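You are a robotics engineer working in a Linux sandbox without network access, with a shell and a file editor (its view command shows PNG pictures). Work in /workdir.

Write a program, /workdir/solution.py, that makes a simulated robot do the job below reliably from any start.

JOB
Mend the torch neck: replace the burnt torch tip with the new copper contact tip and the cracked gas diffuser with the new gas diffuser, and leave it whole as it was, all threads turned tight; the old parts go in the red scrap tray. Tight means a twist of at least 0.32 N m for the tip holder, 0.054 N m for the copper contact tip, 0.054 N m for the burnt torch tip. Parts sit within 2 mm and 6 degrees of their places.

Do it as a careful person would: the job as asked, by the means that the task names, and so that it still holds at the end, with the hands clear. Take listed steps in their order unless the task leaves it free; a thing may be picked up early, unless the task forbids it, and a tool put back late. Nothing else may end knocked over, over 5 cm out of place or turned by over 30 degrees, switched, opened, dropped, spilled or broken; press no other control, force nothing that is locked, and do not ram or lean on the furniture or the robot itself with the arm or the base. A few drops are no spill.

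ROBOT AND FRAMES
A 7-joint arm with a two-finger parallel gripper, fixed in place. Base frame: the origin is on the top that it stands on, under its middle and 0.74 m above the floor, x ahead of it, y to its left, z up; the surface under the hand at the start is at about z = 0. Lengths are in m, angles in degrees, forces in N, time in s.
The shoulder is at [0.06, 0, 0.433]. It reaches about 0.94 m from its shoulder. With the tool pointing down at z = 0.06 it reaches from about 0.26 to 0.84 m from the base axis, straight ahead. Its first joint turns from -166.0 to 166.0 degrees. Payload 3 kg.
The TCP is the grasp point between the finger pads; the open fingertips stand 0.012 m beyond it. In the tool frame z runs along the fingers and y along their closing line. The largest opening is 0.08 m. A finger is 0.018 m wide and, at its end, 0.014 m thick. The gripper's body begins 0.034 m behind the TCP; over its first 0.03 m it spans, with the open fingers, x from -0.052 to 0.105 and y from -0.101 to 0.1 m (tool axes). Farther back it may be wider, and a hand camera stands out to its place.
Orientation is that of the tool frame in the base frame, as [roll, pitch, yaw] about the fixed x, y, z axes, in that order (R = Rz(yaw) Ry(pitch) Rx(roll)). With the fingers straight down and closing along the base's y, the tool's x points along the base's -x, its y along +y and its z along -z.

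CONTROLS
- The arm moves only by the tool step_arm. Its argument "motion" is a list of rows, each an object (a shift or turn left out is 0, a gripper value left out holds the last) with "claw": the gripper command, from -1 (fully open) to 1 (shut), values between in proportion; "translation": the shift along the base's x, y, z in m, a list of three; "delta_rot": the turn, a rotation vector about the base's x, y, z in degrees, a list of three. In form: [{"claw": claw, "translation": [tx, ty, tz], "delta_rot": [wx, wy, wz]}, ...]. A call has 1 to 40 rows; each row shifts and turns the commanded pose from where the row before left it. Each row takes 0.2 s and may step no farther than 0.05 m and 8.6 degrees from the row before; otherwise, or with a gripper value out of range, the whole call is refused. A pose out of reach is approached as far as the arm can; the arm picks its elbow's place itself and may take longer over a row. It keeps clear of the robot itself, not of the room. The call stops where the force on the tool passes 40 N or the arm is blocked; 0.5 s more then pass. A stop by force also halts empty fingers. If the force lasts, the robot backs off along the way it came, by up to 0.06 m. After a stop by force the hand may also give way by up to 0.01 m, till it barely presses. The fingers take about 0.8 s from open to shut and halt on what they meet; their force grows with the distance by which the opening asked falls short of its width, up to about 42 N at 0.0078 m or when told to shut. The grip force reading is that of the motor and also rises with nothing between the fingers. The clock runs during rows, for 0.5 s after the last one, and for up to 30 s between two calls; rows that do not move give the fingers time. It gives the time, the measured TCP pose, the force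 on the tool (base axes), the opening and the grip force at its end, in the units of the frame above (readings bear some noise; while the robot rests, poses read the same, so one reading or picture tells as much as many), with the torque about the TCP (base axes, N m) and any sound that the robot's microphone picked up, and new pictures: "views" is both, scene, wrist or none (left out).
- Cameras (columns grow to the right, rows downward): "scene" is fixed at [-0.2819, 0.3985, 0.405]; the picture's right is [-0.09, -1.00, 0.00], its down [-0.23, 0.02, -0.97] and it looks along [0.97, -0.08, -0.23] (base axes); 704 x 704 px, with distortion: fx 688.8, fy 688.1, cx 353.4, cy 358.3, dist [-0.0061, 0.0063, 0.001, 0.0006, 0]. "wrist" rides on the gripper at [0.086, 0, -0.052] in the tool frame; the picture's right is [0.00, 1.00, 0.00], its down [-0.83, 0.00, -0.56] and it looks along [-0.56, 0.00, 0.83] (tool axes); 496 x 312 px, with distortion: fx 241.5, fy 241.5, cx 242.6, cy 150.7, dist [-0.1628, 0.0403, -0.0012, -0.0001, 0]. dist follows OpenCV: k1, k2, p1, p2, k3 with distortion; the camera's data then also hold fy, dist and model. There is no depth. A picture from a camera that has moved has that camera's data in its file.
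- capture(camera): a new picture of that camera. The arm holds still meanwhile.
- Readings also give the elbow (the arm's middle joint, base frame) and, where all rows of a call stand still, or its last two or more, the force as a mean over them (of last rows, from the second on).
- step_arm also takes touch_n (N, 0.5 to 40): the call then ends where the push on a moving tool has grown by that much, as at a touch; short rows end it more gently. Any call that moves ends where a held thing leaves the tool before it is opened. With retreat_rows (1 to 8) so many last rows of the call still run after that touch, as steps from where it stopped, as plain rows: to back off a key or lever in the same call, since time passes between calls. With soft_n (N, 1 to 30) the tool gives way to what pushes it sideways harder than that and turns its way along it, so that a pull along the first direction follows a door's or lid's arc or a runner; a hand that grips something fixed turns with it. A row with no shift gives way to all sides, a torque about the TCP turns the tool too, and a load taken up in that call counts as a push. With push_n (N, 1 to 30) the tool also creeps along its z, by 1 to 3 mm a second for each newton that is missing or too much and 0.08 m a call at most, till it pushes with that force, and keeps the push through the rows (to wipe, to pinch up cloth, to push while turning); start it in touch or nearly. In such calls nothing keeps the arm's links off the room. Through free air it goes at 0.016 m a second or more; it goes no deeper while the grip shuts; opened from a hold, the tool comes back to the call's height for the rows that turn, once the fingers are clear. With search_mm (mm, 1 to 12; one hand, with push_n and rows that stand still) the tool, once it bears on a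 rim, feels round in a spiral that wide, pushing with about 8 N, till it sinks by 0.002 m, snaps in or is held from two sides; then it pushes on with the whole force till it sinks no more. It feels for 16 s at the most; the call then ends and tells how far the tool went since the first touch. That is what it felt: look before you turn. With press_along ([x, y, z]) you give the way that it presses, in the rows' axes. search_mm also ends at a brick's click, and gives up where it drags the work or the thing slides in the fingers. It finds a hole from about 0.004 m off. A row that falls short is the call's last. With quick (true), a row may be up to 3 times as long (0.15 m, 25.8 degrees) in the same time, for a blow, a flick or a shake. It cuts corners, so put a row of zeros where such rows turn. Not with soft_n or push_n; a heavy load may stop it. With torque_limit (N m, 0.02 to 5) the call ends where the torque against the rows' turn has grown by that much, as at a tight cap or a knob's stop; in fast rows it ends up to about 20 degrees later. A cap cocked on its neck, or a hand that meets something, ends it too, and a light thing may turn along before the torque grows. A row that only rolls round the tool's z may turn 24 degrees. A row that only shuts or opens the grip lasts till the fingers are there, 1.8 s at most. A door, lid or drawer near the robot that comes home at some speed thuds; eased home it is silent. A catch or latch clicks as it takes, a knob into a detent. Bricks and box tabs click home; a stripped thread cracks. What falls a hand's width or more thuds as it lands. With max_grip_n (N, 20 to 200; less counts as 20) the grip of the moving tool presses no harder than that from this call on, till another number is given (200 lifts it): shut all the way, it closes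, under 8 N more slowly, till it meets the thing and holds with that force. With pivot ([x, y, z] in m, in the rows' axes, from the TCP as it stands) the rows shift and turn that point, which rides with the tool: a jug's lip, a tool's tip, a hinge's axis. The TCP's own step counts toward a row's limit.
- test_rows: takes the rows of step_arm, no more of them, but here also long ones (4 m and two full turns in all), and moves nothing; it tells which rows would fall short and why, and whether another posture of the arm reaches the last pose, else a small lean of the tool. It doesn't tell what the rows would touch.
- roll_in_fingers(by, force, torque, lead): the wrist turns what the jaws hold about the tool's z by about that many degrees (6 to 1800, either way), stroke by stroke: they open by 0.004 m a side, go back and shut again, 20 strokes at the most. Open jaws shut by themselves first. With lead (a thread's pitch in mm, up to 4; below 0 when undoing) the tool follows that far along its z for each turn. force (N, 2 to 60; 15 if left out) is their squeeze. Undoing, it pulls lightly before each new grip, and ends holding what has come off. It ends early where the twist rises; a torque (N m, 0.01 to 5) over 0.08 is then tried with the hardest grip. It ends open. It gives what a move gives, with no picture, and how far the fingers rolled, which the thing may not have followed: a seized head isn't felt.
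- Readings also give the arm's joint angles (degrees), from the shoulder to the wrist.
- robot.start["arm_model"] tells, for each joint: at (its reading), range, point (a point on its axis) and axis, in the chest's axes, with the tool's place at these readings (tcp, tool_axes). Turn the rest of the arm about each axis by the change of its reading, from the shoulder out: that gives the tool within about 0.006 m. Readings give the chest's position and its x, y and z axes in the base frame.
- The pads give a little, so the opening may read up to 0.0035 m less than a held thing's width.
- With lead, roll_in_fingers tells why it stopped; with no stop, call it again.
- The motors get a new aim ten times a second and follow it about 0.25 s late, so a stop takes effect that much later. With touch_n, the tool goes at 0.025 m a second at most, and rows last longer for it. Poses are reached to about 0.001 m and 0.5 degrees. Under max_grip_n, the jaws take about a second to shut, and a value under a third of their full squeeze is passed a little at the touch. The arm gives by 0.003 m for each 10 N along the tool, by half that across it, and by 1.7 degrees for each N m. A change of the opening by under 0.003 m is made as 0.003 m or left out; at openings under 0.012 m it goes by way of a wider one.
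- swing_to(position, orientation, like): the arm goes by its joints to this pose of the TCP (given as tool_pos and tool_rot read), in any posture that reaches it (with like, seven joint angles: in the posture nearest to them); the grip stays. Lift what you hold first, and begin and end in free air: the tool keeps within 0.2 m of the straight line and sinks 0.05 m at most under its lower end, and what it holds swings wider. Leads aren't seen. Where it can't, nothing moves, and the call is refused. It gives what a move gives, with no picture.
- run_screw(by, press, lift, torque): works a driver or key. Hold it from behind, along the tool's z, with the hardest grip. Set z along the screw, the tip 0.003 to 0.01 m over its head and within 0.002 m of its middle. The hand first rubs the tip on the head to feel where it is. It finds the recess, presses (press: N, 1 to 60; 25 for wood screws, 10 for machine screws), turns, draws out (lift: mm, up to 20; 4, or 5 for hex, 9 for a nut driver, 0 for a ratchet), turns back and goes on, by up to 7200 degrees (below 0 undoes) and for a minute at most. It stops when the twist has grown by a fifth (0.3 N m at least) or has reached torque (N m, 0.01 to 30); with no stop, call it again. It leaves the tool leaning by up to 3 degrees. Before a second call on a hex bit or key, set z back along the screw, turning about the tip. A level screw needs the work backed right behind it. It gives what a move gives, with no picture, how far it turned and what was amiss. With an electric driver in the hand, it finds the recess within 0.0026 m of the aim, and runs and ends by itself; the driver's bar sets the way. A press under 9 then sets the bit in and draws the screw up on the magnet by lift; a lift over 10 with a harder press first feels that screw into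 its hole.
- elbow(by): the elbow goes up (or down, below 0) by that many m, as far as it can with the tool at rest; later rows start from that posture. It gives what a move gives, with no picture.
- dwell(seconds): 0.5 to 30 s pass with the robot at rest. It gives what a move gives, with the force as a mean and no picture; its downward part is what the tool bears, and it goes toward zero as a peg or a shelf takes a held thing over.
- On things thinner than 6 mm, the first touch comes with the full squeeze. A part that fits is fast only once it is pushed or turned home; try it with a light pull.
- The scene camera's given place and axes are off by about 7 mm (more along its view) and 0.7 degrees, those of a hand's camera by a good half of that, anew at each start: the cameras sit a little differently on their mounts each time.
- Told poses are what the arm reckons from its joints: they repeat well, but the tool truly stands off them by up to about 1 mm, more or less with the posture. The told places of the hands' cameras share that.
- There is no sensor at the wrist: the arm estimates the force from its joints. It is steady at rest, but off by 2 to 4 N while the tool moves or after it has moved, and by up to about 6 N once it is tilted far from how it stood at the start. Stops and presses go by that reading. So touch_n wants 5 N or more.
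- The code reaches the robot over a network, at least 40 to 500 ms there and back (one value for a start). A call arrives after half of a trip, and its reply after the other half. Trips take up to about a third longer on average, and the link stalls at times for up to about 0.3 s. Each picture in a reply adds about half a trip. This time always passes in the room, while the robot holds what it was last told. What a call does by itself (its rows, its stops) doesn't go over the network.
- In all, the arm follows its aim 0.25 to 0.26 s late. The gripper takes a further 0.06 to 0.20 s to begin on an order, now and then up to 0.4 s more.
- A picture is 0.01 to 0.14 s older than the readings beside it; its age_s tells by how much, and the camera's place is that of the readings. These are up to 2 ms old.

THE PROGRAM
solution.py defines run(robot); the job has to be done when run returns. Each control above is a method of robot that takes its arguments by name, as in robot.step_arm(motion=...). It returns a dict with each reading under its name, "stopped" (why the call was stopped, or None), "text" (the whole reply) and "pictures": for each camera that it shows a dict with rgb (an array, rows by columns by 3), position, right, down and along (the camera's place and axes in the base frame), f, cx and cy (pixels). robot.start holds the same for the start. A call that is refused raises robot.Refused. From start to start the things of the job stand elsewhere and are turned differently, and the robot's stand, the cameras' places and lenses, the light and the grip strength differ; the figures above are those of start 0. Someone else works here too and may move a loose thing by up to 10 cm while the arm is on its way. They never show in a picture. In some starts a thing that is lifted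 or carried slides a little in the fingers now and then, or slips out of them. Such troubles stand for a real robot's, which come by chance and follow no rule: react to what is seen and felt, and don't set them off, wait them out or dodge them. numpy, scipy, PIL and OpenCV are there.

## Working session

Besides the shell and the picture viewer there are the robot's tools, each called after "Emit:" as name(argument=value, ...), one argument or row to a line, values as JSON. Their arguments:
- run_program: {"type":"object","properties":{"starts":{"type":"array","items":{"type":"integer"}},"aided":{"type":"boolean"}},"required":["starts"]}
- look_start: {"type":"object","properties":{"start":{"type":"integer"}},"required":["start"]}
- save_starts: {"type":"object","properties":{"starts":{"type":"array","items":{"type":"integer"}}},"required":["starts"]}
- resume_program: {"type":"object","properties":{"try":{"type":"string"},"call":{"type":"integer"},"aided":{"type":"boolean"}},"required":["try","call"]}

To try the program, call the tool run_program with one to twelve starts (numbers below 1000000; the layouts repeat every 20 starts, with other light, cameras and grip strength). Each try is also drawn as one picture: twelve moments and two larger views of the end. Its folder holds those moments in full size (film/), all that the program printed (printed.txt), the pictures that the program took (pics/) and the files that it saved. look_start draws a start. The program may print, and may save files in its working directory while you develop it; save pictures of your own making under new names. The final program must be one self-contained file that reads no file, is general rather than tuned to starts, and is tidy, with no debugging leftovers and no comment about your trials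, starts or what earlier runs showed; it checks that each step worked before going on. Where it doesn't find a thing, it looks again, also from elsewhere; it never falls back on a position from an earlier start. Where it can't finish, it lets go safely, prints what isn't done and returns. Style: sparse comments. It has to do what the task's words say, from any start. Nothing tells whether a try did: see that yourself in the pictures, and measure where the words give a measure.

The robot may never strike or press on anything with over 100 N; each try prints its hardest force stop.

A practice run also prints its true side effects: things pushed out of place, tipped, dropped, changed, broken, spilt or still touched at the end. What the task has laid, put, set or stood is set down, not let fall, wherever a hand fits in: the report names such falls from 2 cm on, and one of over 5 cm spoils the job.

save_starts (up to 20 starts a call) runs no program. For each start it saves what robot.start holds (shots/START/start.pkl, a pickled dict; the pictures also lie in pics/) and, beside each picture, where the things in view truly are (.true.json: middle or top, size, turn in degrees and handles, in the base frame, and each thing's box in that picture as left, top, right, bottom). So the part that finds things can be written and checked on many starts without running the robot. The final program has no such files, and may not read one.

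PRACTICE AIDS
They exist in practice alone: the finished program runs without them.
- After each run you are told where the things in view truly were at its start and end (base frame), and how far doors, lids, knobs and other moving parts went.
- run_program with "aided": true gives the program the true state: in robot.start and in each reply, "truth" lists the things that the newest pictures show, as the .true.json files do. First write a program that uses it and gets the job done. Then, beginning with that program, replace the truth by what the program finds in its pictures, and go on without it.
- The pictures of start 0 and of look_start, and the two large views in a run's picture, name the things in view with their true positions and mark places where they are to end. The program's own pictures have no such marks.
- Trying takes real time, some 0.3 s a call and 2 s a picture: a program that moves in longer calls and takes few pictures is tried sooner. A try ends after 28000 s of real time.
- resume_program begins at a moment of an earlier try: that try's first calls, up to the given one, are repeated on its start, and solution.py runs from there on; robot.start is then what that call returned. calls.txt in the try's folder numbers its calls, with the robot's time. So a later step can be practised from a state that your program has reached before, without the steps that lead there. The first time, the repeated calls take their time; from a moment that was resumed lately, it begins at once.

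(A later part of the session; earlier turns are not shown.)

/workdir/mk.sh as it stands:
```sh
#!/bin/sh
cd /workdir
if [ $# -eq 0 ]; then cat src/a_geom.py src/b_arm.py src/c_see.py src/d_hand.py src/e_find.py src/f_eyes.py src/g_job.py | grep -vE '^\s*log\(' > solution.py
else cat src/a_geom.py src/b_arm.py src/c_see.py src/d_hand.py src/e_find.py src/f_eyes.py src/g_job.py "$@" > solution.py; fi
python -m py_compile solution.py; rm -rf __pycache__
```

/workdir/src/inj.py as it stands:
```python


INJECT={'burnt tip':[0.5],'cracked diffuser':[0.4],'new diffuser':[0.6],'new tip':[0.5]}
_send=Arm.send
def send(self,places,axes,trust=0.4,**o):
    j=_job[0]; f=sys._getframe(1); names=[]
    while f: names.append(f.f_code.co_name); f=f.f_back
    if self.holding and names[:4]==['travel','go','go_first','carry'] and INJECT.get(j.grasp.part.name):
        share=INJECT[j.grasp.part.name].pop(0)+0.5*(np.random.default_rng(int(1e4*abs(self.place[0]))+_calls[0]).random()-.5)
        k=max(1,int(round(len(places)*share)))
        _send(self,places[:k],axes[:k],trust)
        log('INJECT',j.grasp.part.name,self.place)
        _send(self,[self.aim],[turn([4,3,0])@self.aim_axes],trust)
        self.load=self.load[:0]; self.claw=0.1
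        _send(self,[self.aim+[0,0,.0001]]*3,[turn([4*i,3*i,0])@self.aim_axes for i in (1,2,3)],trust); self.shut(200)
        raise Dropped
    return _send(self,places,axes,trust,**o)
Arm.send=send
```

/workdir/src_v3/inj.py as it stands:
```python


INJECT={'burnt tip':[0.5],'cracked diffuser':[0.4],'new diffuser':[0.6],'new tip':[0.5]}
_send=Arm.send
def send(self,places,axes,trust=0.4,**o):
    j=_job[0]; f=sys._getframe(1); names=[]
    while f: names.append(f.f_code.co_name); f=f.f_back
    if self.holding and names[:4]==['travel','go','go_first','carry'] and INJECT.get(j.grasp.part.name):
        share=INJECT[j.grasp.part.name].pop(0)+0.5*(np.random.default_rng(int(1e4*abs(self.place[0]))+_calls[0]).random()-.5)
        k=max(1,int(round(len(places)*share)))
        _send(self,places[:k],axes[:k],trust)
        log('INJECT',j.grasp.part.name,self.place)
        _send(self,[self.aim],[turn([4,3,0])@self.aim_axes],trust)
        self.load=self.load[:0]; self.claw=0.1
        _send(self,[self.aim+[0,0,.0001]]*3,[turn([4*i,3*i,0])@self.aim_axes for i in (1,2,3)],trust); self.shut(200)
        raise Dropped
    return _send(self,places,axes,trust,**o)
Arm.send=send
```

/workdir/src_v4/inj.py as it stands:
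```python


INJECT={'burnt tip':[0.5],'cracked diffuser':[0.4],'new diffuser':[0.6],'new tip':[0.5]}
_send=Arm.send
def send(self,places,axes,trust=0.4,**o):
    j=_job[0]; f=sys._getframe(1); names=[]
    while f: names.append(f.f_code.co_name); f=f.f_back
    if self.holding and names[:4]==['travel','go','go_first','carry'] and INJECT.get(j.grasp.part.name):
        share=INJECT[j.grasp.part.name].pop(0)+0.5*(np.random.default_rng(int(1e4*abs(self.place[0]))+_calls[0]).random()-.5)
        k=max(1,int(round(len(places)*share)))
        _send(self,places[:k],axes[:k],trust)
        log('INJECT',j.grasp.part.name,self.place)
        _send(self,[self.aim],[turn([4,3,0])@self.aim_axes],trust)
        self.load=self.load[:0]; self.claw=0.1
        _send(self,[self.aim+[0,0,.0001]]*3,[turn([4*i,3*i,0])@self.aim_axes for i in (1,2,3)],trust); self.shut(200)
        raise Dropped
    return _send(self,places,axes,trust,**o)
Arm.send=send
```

```bash
cd /workdir && grep -n -B4 'TRUE red scrap' runs/029_start96/log.txt | grep -v elbow | cut -c1-200 | tail -32; grep -B8 'AGAIN' runs/029_start96/log.txt | cut -c1-170
```

```text
7-  .1 work>prepare>survey>move t 0.8 [0.2278, 0.4743, 0.36] [180, 0, -180] F [-0.4, 0.1, -0.2] w 0.0801
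8-  .2 urvey>find_torch>go>travel t 3.7 [0.1088, 0.3426, 0.3802] [180, 0, -108] F [0.4, 0.3, -1.2] w 0.0801
9-  look 1 [82, -33, 0, 158, 0, 54, 10]
10-  .4 _torch>look_down>go>travel t 10.1 [0.1794, 0.5522, 0.3589] [-180, -12, 78] F [0.4, 0.7, -1.1] w 0.0801
11:     TRUE red scrap tray [0.19, 0.81, 0.015] yaw -90.0 tilt 0
--
130-     TRUE odif [0.16, 0.786, 0.017] yaw -100.0 tilt 10 inhand err [ 0.1  0.4 -0.4]
131-  .87 own>release>let_go>open_to t 270.1 [0.1598, 0.7858, 0.0218] [-170, -3, 4] F [0.3, 1.1, 2.9] w 0.0344
132-     TRUE otip [0.176, 0.754, 0.01] yaw 144.0 tilt 90
133-     TRUE odif [0.162, 0.784, 0.013] yaw -101.0 tilt 0
134:     TRUE red scrap tray [0.191, 0.804, 0.015] yaw -90.0 tilt 0
135-  .88 t_down>release>let_go>move t 271.5 [0.1594, 0.7847, 0.0551] [-170, -3, 4] F [0.0, -0.3, -0.8] w 0.0347
136-     TRUE otip [0.176, 0.753, 0.01] yaw 146.0 tilt 90
137-     TRUE odif [0.161, 0.783, 0.014] yaw -101.0 tilt 0
138:     TRUE red scrap tray [0.19, 0.803, 0.015] yaw -90.0 tilt 0
  .144 ke>close_on>descend>settle t 393.5 [0.2491, 0.2778, 0.02] [180, 0, 179] F [0.4, 1.0, -0.2] w 0.0258
  .145 ke>close_on>descend>settle t 394.3 [0.2483, 0.2792, 0.0199] [-180, 0, 179] F [-0.4, 0.5, -0.4] w 0.0258
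  .146 ke>close_on>descend>settle t 395.1 [0.249, 0.2781, 0.0197] [-180, 0, 179] F [-0.7, 0.3, -0.1] w 0.0258
  .147 ount>take>close_on>descend t 397.1 [0.2476, 0.2779, 0.013] [-180, 0, 179] F [-1.3, 0.5, -0.8] w 0.0258
  .148 p>mount>take>close_on>shut t 398.7 [0.2476, 0.2778, 0.0129] [180, 0, 179] F [-1.1, 0.4, -0.9] w 0.0106
     TRUE TIP [0.249, 0.278, 0.006] yaw 92.0 tilt 90
  .149 fit_tip>mount>take>move t 399.9 [0.2477, 0.2773, 0.0374] [180, 0, 179] F [-0.1, -0.1, -1.4] w 0.0106
     TRUE TIP [0.249, 0.278, 0.031] yaw 91.0 tilt 90 inhand err [-1.2  0.7 -1.6]
AGAIN there was no clear way for the hand
```

```bash
cd /workdir && sed -n '116,138p' runs/029_start96/log.txt | cut -c1-200; grep -A12 'AGAIN' runs/029_start96/log.txt | cut -c1-170; grep -E '  look (2[4-9])|> hover new tip' runs/029_start96/log.txt
```

```text
  .76 ch>close_on>descend>settle t 244.8 [0.1992, 0.5995, 0.1073] [180, 0, 15] F [-0.2, 0.1, -0.5] w 0.035
  .77 ch>close_on>descend>settle t 245.6 [0.2, 0.5999, 0.1059] [-180, 0, 15] F [0.0, 0.0, -0.5] w 0.035
  .78 ch>close_on>descend>settle t 246.4 [0.1997, 0.5997, 0.1066] [180, 0, 15] F [-0.3, 0.1, -0.3] w 0.035
  .79 _on_torch>close_on>descend t 248.4 [0.1996, 0.6001, 0.1005] [180, 0, 15] F [-1.1, 0.1, 0.7] w 0.035
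  .80 rip_on_torch>close_on>shut t 249.9 [0.1996, 0.6, 0.1004] [180, 0, 15] F [-1.0, 0.0, 0.7] w 0.0196
  .81 scrap>take_off>lift_off t 251.7 [0.1999, 0.6002, 0.1124] [180, 0, 15] F [-0.8, -0.4, 0.1] w 0.0196
  .82 rap>take_off>lift_off>move t 253.3 [0.1995, 0.5992, 0.1417] [180, 0, 15] F [0.1, 0.9, -0.1] w 0.0196
  .83 y>carry>go_first>go>travel t 262.4 [0.1604, 0.7863, 0.068] [-170, -3, 5] F [0.1, 1.3, 0.0] w 0.0196
     TRUE odif [0.161, 0.787, 0.064] yaw -100.0 tilt 10
  look 17 [78, 74, 9, 58, -13, 40, -96]
tray 65855 0.9476 0.0
  .85 g_to_tray>put_down>descend t 264.6 [0.1593, 0.7848, 0.0347] [-170, -3, 4] F [-1.0, -0.3, -0.7] w 0.0196
     TRUE odif [0.16, 0.786, 0.031] yaw -100.0 tilt 10 inhand err [ 0.6 -0.5 -0.1]
  .86 g_to_tray>put_down>descend t 268.9 [0.1597, 0.7858, 0.0206] [-170, -3, 4] F [-1.1, 0.6, 1.7] w 0.0196 stopped in row 19: TOUCH
     TRUE odif [0.16, 0.786, 0.017] yaw -100.0 tilt 10 inhand err [ 0.1  0.4 -0.4]
  .87 own>release>let_go>open_to t 270.1 [0.1598, 0.7858, 0.0218] [-170, -3, 4] F [0.3, 1.1, 2.9] w 0.0344
     TRUE otip [0.176, 0.754, 0.01] yaw 144.0 tilt 90
     TRUE odif [0.162, 0.784, 0.013] yaw -101.0 tilt 0
     TRUE red scrap tray [0.191, 0.804, 0.015] yaw -90.0 tilt 0
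  .88 t_down>release>let_go>move t 271.5 [0.1594, 0.7847, 0.0551] [-170, -3, 4] F [0.0, -0.3, -0.8] w 0.0347
     TRUE otip [0.176, 0.753, 0.01] yaw 146.0 tilt 90
     TRUE odif [0.161, 0.783, 0.014] yaw -101.0 tilt 0
     TRUE red scrap tray [0.19, 0.803, 0.015] yaw -90.0 tilt 0
AGAIN there was no clear way for the hand
  .150 clear_hand t 403.1 [0.2471, 0.2779, 0.0778] [180, 0, 178] F [-0.9, -1.3, -1.8] w 0.0106
     TRUE TIP [0.249, 0.278, 0.071] yaw 83.0 tilt 90 inhand err [-1.9  0.1 -1.2]
  .151 e>carry>go_first>go>travel t 410.5 [0.0203, 0.6612, 0.0489] [180, 0, -111] F [-1.4, 0.5, -1.0] w 0.0106
     TRUE TIP [0.02, 0.663, 0.042] yaw 155.0 tilt 90 inhand err [-1.6  0.9 -1.1]
  .152 set_aside>put_down>descend t 412.1 [0.0203, 0.6596, 0.026] [-180, 0, -111] F [-1.8, 0.4, 0.7] w 0.0106
     TRUE TIP [0.02, 0.661, 0.019] yaw 159.0 tilt 90 inhand err [-1.2  0.8 -1. ]
  .153 set_aside>put_down>descend t 416.2 [0.02, 0.6599, 0.013] [-180, 0, -111] F [0.2, -0.2, 0.4] w 0.0106 stopped in row 17: TOUCH
     TRUE TIP [0.02, 0.662, 0.006] yaw 160.0 tilt 90 inhand err [-1.9  0.8 -1. ]
  .154 own>release>let_go>open_to t 417.3 [0.0199, 0.6599, 0.013] [-180, 0, -111] F [0.1, -0.4, 0.2] w 0.0255
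     TRUE TIP [0.014, 0.664, 0.006] yaw 159.0 tilt 90
  .155 t_down>release>let_go>move t 418.5 [0.0203, 0.6593, 0.0382] [-180, 0, -111] F [-0.2, 0.6, -0.4] w 0.0255
     TRUE TIP [0.011, 0.665, 0.006] yaw 159.0 tilt 90
  look 24 [60, 33, 7, 149, 76, -5, -10]
  look 25 [45, 32, 11, 148, 90, 10, 5]
 > hover new tip off [ 0.    -0.     0.008] along [1. 0. 0.] open 0.025 8.6s
  look 26 [63, 39, 7, 140, 104, -4, -34]
  look 27 [99, 66, -12, 70, 22, 59, 19]
  look 28 [112, 54, -17, 102, 14, 14, 31]
  look 29 [110, 56, -17, 93, 26, 34, 58]
 > hover new tip off [0.    0.    0.008] along [ 1. -0. -0.] open 0.025 7.5s
 > hover new tip off [ 0.    -0.     0.007] along [ 0.  0. -1.] open 0.025 6.0s
```

```bash
cd /workdir && sed -i "s/^INJECT={'burnt tip':\[0.5\]/INJECT={'nozzle':[0.5,0.5],'burnt tip':[0.5]/" src/inj.py && ./mk.sh src/dbg.py src/inj.py
```

```text
(no output)
```

Emit:
run_program(
  starts=[101,103,104,106,108,112,113,116],
  aided=true,
)

```text
start 101: the program ran to its end; ended at 1167 s after 373 calls; force stops 0; side effects: none; picture: runs/030_start101/film.png
truly, at the start (base frame, m): new gas diffuser middle [0.751, -0.052, 0.01], turned -90.0 degrees; copper contact tip middle [0.647, 0.083, 0.014], turned -47.0 degrees; copper torch nozzle middle [0.6, 0.1, 0.101], turned 0.0 degrees; scrap top [0.39, 0.09, 0.004], turned 0.0 degrees
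truly, at the end (base frame, m): copper contact tip middle [0.6, 0.1, 0.119], turned 142.0 degrees; copper torch nozzle middle [0.6, 0.1, 0.101], turned 49.0 degrees; burnt torch tip middle [0.365, 0.07, 0.01], turned 167.0 degrees; cracked gas diffuser middle [0.414, 0.111, 0.014], turned -176.0 degrees; scrap top [0.39, 0.09, 0.004], turned 0.0 degrees; red scrap tray middle [0.39, 0.09, 0.015], turned 0.0 degrees; torch leaflet middle [0.56, 0.388, 0.133], turned 0.0 degrees
The nozzle slipped from the fingers.
The burnt tip slipped from the fingers.
The cracked diffuser slipped from the fingers.
The new diffuser slipped from the fingers.
The new tip slipped from the fingers.
Trying again: there was no clear way for the hand.
The nozzle slipped from the fingers.
The torch neck is mended.

start 103: the program ran to its end; ended at 1569 s after 535 calls; force stops 1, the hardest at 40 N; side effects: none; picture: runs/030_start103/film.png
truly, at the start (base frame, m): new gas diffuser middle [0.66, 0.126, 0.01], turned -106.0 degrees; copper contact tip middle [0.736, 0.335, 0.006], turned 48.0 degrees; copper torch nozzle middle [0.55, 0.1, 0.101], turned 0.0 degrees; scrap top [0.34, 0.09, 0.004], turned 0.0 degrees; torch leaflet middle [0.437, 0.302, 0.133], turned 9.0 degrees; red scrap tray middle [0.34, 0.09, 0.015], turned 0.0 degrees
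truly, at the end (base frame, m): copper contact tip middle [0.55, 0.1, 0.119], turned -65.0 degrees; copper torch nozzle middle [0.55, 0.1, 0.101], turned -8.0 degrees; burnt torch tip middle [0.321, 0.028, 0.006], turned -69.0 degrees; cracked gas diffuser middle [0.477, 0.209, 0.01], turned 12.0 degrees; scrap top [0.339, 0.094, 0.004], turned 3.0 degrees; torch leaflet middle [0.436, 0.311, 0.133], turned 7.0 degrees; red scrap tray middle [0.339, 0.094, 0.015], turned 3.0 degrees
The nozzle slipped from the fingers.
The burnt tip slipped from the fingers.
Going on, though the burnt tip lies where the hand cannot get at it.
The cracked diffuser slipped from the fingers.
Going on, though the cracked diffuser was not found.
The new diffuser slipped from the fingers.
The new tip slipped from the fingers.
The nozzle slipped from the fingers.
Trying again: the arm was held up on its way (stopped in row 4: the force on the tool passed its limit at 40 N (the readings are from after the stop); the commanded pose is now the measured one).
Not done: put the burnt tip in the scrap tray; put the cracked diffuser in the scrap tray.

start 104: the program ran to its end; ended at 1062 s after 397 calls; force stops 0; side effects: none; picture: runs/030_start104/film.png
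truly, at the start (base frame, m): new gas diffuser middle [0.746, 0.023, 0.01], turned -164.0 degrees; copper contact tip middle [0.792, 0.283, 0.006], turned 98.0 degrees; copper torch nozzle middle [0.55, 0.15, 0.101], turned 0.0 degrees; burnt torch tip middle [0.55, 0.15, 0.119], turned 0.0 degrees; scrap top [0.34, 0.14, 0.004], turned 0.0 degrees; red scrap tray middle [0.34, 0.14, 0.015], turned 0.0 degrees; torch leaflet middle [0.521, 0.352, 0.133], turned 5.0 degrees
truly, at the end (base frame, m): copper contact tip middle [0.55, 0.15, 0.119], turned 150.0 degrees; copper torch nozzle middle [0.55, 0.15, 0.101], turned -41.0 degrees; burnt torch tip middle [0.359, 0.159, 0.01], turned 168.0 degrees; cracked gas diffuser middle [0.311, 0.119, 0.014], turned -11.0 degrees; scrap top [0.335, 0.14, 0.004], turned 1.0 degrees; torch leaflet middle [0.521, 0.352, 0.133], turned 5.0 degrees; red scrap tray middle [0.335, 0.14, 0.015], turned 1.0 degrees
The nozzle slipped from the fingers.
The burnt tip slipped from the fingers.
The cracked diffuser slipped from the fingers.
The new diffuser slipped from the fingers.
The new tip slipped from the fingers.
The nozzle slipped from the fingers.
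The torch neck is mended.

start 106: the program ran to its end; ended at 1100 s after 389 calls; force stops 0; side effects: none; picture: runs/030_start106/film.png
truly, at the start (base frame, m): new gas diffuser middle [0.516, 0.095, 0.01], turned 15.0 degrees; copper contact tip middle [0.651, 0.225, 0.006], turned -120.0 degrees; copper torch nozzle middle [0.566, 0.283, 0.101], turned -135.0 degrees; burnt torch tip middle [0.566, 0.283, 0.119], turned -135.0 degrees; scrap top [0.707, 0.438, 0.004], turned -135.0 degrees; torch leaflet middle [0.696, 0.021, 0.133], turned -143.0 degrees
truly, at the end (base frame, m): copper contact tip middle [0.566, 0.283, 0.119], turned 61.0 degrees; copper torch nozzle middle [0.566, 0.284, 0.101], turned 98.0 degrees; burnt torch tip middle [0.702, 0.408, 0.01], turned -120.0 degrees; cracked gas diffuser middle [0.71, 0.474, 0.014], turned -78.0 degrees; scrap top [0.707, 0.44, 0.004], turned -135.0 degrees; red scrap tray middle [0.707, 0.44, 0.015], turned -135.0 degrees; torch leaflet middle [0.696, 0.021, 0.133], turned -143.0 degrees
The nozzle slipped from the fingers.
The burnt tip slipped from the fingers.
The cracked diffuser slipped from the fingers.
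The new diffuser slipped from the fingers.
The new tip slipped from the fingers.
Trying again: there was no clear way for the hand.
The nozzle slipped from the fingers.
The torch neck is mended.

start 108: the program ran to its end; ended at 1266 s after 389 calls; force stops 0; side effects: none; picture: runs/030_start108/film.png
truly, at the start (base frame, m): new gas diffuser middle [0.365, 0.268, 0.01], turned 31.0 degrees; copper contact tip middle [0.418, 0.557, 0.006], turned -20.0 degrees; copper torch nozzle middle [0.424, 0.354, 0.101], turned -135.0 degrees; scrap top [0.566, 0.509, 0.004], turned -135.0 degrees
truly, at the end (base frame, m): copper contact tip middle [0.424, 0.354, 0.119], turned 114.0 degrees; copper torch nozzle middle [0.425, 0.354, 0.101], turned 120.0 degrees; burnt torch tip middle [0.57, 0.54, 0.01], turned -64.0 degrees; cracked gas diffuser middle [0.525, 0.484, 0.014], turned -143.0 degrees; scrap top [0.566, 0.509, 0.004], turned -135.0 degrees; torch leaflet middle [0.528, 0.167, 0.133], turned -146.0 degrees; red scrap tray middle [0.566, 0.509, 0.015], turned -135.0 degrees
The nozzle slipped from the fingers.
The burnt tip slipped from the fingers.
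The cracked diffuser slipped from the fingers.
The new diffuser slipped from the fingers.
The new tip slipped from the fingers.
Trying again: there was no clear way for the hand.
The nozzle slipped from the fingers.
The torch neck is mended.

start 112: the program ran to its end; ended at 966 s after 326 calls; force stops 0; side effects: none; picture: runs/030_start112/film.png
truly, at the start (base frame, m): new gas diffuser middle [0.656, 0.109, 0.01], turned -65.0 degrees; copper contact tip middle [0.622, 0.217, 0.006], turned 43.0 degrees; copper torch nozzle middle [0.55, 0.1, 0.101], turned 0.0 degrees; burnt torch tip middle [0.55, 0.1, 0.119], turned 0.0 degrees; scrap top [0.34, 0.09, 0.004], turned 0.0 degrees; torch leaflet middle [0.531, 0.358, 0.133], turned 2.0 degrees; red scrap tray middle [0.34, 0.09, 0.015], turned 0.0 degrees
truly, at the end (base frame, m): copper contact tip middle [0.55, 0.1, 0.119], turned 13.0 degrees; copper torch nozzle middle [0.55, 0.1, 0.101], turned 165.0 degrees; burnt torch tip middle [0.316, 0.079, 0.01], turned 15.0 degrees; cracked gas diffuser middle [0.297, 0.064, 0.014], turned -143.0 degrees; scrap top [0.339, 0.094, 0.004], turned 2.0 degrees; torch leaflet middle [0.531, 0.358, 0.133], turned 2.0 degrees; red scrap tray middle [0.339, 0.094, 0.015], turned 2.0 degrees
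The nozzle slipped from the fingers.
The burnt tip slipped from the fingers.
The cracked diffuser slipped from the fingers.
The new diffuser slipped from the fingers.
The new tip slipped from the fingers.
The nozzle slipped from the fingers.
The torch neck is mended.

start 113: the program ran to its end; ended at 1117 s after 380 calls; force stops 0; side effects: tn nozzle on the floor; picture: runs/030_start113/film.png
truly, at the start (base frame, m): new gas diffuser middle [0.419, 0.299, 0.01], turned 44.0 degrees; copper contact tip middle [0.694, 0.163, 0.006], turned -143.0 degrees; copper torch nozzle middle [0.6, 0.1, 0.101], turned 180.0 degrees; scrap top [0.81, 0.11, 0.004], turned 180.0 degrees; torch leaflet middle [0.514, -0.134, 0.133], turned 170.0 degrees
truly, at the end (base frame, m): neck insulator middle [0.6, 0.1, 0.07], turned 180.0 degrees; new gas diffuser middle [0.6, 0.1, 0.097], turned -146.0 degrees; tip holder middle [0.6, 0.1, 0.093], turned 180.0 degrees; copper contact tip middle [0.6, 0.1, 0.119], turned 110.0 degrees; burnt torch tip middle [0.793, 0.09, 0.01], turned -160.0 degrees; cracked gas diffuser middle [0.81, 0.138, 0.014], turned 157.0 degrees; scrap top [0.811, 0.11, 0.004], turned -180.0 degrees; torch leaflet middle [0.514, -0.134, 0.133], turned 170.0 degrees; red scrap tray middle [0.811, 0.11, 0.015], turned -180.0 degrees
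The nozzle slipped from the fingers.
The burnt tip slipped from the fingers.
The cracked diffuser slipped from the fingers.
The new diffuser slipped from the fingers.
The new tip slipped from the fingers.
Trying again: the new tip did not go onto the torch.
The nozzle slipped from the fingers.
Stopping: the nozzle was not found.
Not done: press the nozzle back on.

start 116: the program ran to its end; ended at 1301 s after 429 calls; force stops 0; side effects: none; picture: runs/030_start116/film.png
truly, at the start (base frame, m): new gas diffuser middle [0.319, 0.344, 0.01], turned -94.0 degrees; copper contact tip middle [0.249, 0.279, 0.006], turned -1.0 degrees; copper torch nozzle middle [0.2, 0.6, 0.101], turned -90.0 degrees; scrap top [0.19, 0.81, 0.004], turned -90.0 degrees
truly, at the end (base frame, m): copper contact tip middle [0.2, 0.6, 0.119], turned 102.0 degrees; copper torch nozzle middle [0.2, 0.601, 0.101], turned -142.0 degrees; burnt torch tip middle [0.21, 0.787, 0.01], turned -74.0 degrees; cracked gas diffuser middle [0.161, 0.786, 0.014], turned 1.0 degrees; scrap top [0.191, 0.804, 0.004], turned -90.0 degrees; torch leaflet middle [0.376, 0.705, 0.133], turned -95.0 degrees; red scrap tray middle [0.191, 0.804, 0.015], turned -90.0 degrees
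The nozzle slipped from the fingers.
The burnt tip slipped from the fingers.
The cracked diffuser slipped from the fingers.
The new diffuser slipped from the fingers.
The new tip slipped from the fingers.
The nozzle slipped from the fingers.
Trying again: there was no clear way for the hand.
The torch neck is mended.
```

```bash
cd /workdir && ls && cat mk.sh && ls runs | tail -20 && wc -l src/*.py && diff -r src src_v4 && echo same
```

```text
base.py
cam.py
col.py
dd.py
dv.py
dz.py
e1.py
el.py
fitik.py
fix.pkl
kin.py
lk.py
m1.py
mk.sh
mont.py
pics
runs
shots
sm.sh
solution.py
src
src_v1
src_v2
src_v3
src_v4
start0
t1.py
t10.py
t11.py
t12.py
t13.py
t14.py
t15.py
t16.py
t17.py
t18.py
t19.py
t2.py
t20.py
t21.py
t22.py
t3.py
t4.py
t5.py
t6.py
t7.py
t8.py
t9.py
v
#!/bin/sh
cd /workdir
if [ $# -eq 0 ]; then cat src/a_geom.py src/b_arm.py src/c_see.py src/d_hand.py src/e_find.py src/f_eyes.py src/g_job.py | grep -vE '^\s*log\(' > solution.py
else cat src/a_geom.py src/b_arm.py src/c_see.py src/d_hand.py src/e_find.py src/f_eyes.py src/g_job.py "$@" > solution.py; fi
python -m py_compile solution.py; rm -rf __pycache__
028_start90
029_start81
029_start88
029_start91
029_start92
029_start93
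029_start94
029_start95
029_start96
029_start97
029_start98
029_start99
030_start101
030_start103
030_start104
030_start106
030_start108
030_start112
030_start113
030_start116
  253 src/a_geom.py
  234 src/b_arm.py
  251 src/c_see.py
  164 src/d_hand.py
   60 src/dbg.py
   69 src/e_find.py
   44 src/exp1.py
   28 src/exp2.py
  367 src/f_eyes.py
  436 src/g_job.py
   18 src/inj.py
   17 src/inj2.py
 1941 total
diff -r src/inj.py src_v4/inj.py
3c3
< INJECT={'nozzle':[0.5,0.5],'burnt tip':[0.5],'cracked diffuser':[0.4],'new diffuser':[0.6],'new tip':[0.5]}
---
> INJECT={'burnt tip':[0.5],'cracked diffuser':[0.4],'new diffuser':[0.6],'new tip':[0.5]}
```

```bash
cd /workdir && cat sm.sh && ./sm.sh runs/030_start103* | head -150
```

```text
#!/usr/bin/env python3
# very compact summary of run logs
import sys,re
for d in sys.argv[1:]:
    o=[]; last=None; looks=0
    for l in open(d+'/log.txt'):
        l=l.strip(); w=l.split()
        if l.startswith('look'): looks+=1
        if l.startswith('====='): o.append('\n '+w[1][:8] if w[1].startswith('fit_d') else '#'+w[1][:8])
        elif l.startswith('calibrated'): o.append('cal %s %.2f'%(w[1],float(w[2])))
        elif re.match('DROPPED|AGAIN|INJECT',l): o.append('**'+l)
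        elif re.match('mount left|after search|felt|top end',l): o.append('%s %.1f'%(w[0][0],1000*float(w[-1])))
        elif l.startswith('in tray'): o.append('tray %.2f'%float(w[-1]))
        elif l.startswith('> measure'): o.append('meas%s%s/%d'%('' if ' True [' in l else '-NO','?' if 'end False' in l else '',looks))
        elif l.startswith('> still'): o.append('st '+('None' if 'None' in l or 'inf' in l else '%.1f'%(1000*sum(float(x)**2 for x in re.findall(r'-?[\d.]+(?:e-?\d+)?',l.split('[')[1].split(']')[0]))**.5)))
        elif 'inhand err' in l:
            e=[float(x) for x in re.findall(r'-?[\d.]+',l.split('err')[1])]
            if max(map(abs,e))>2.6 and (last is None or max(abs(a-b) for a,b in zip(e,last))>2): o.append('SLIDE %s %s'%(w[1],e))
            last=e
        if l.startswith(('> ','=====','in tray','.')) and not 'look_at' in l: looks=0
        if l.startswith('.'):
            m=re.search(r'rolled: (-?\d+)',l)
            if m: o.append(m.group(1)+('T' if 'torque asked' in l else ''))
            for k in ('leant','thud','crack','passed its','blocked','nudge>shut','swing','untwist'):
                if k in l: o.append('!'+k+w[0])
    print(d.split('/')[-1],' '.join(o))
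030_start103 cal 10 0.27 #remove_n **INJECT nozzle [ 0.4706 -0.0567  0.2105] !thud.50 **DROPPED nozzle meas/4 #scrap -900 -600 **INJECT burnt tip [0.3935 0.0205 0.0986] **DROPPED burnt tip tray 0.43 tray 0.19 meas?/4 !nudge>shut.101 #scrap **INJECT cracked diffuser [0.4764 0.1036 0.1174] !thud.113 **DROPPED cracked diffuser tray 0.21 tray 0.21 meas-NO/5 #tighten_ 12T 
 fit_diff meas/3 st 1.0 **INJECT new diffuser [0.6309 0.1196 0.1413] !thud.176 **DROPPED new diffuser meas/6 st 0.4 meas/3 st 0.6 m 0.7 a 0.7 f 0.7 #fit_tip meas/3 !nudge>shut.243 meas/3 st 1.9 **INJECT new tip [0.7414 0.1231 0.0509] **DROPPED new tip meas/4 st 0.8 m 1.7 a 1.7 900 529T 1T f 0.9 #fit_nozz meas/3 st 0.4 **INJECT nozzle [0.4795 0.0472 0.197 ] !thud.338 **DROPPED nozzle meas/4 !nudge>shut.353 meas/3 !nudge>shut.372 meas/3 !nudge>shut.392 meas/3 !nudge>shut.410 meas/3 st 0.7 meas/3 !nudge>shut.439 !passed its.448 **AGAIN the arm was held up on its way (stopped in row 4: the force on the tool passed its limit at 40 N (the readings are from after the stop); the commanded pose is now the measured one) meas/3 !nudge>shut.457 meas/3 st 0.4 SLIDE NOZ [6.7, 0.6, 0.3] meas/3 st 0.2 m 7.2 a 7.2 f 0.8
```

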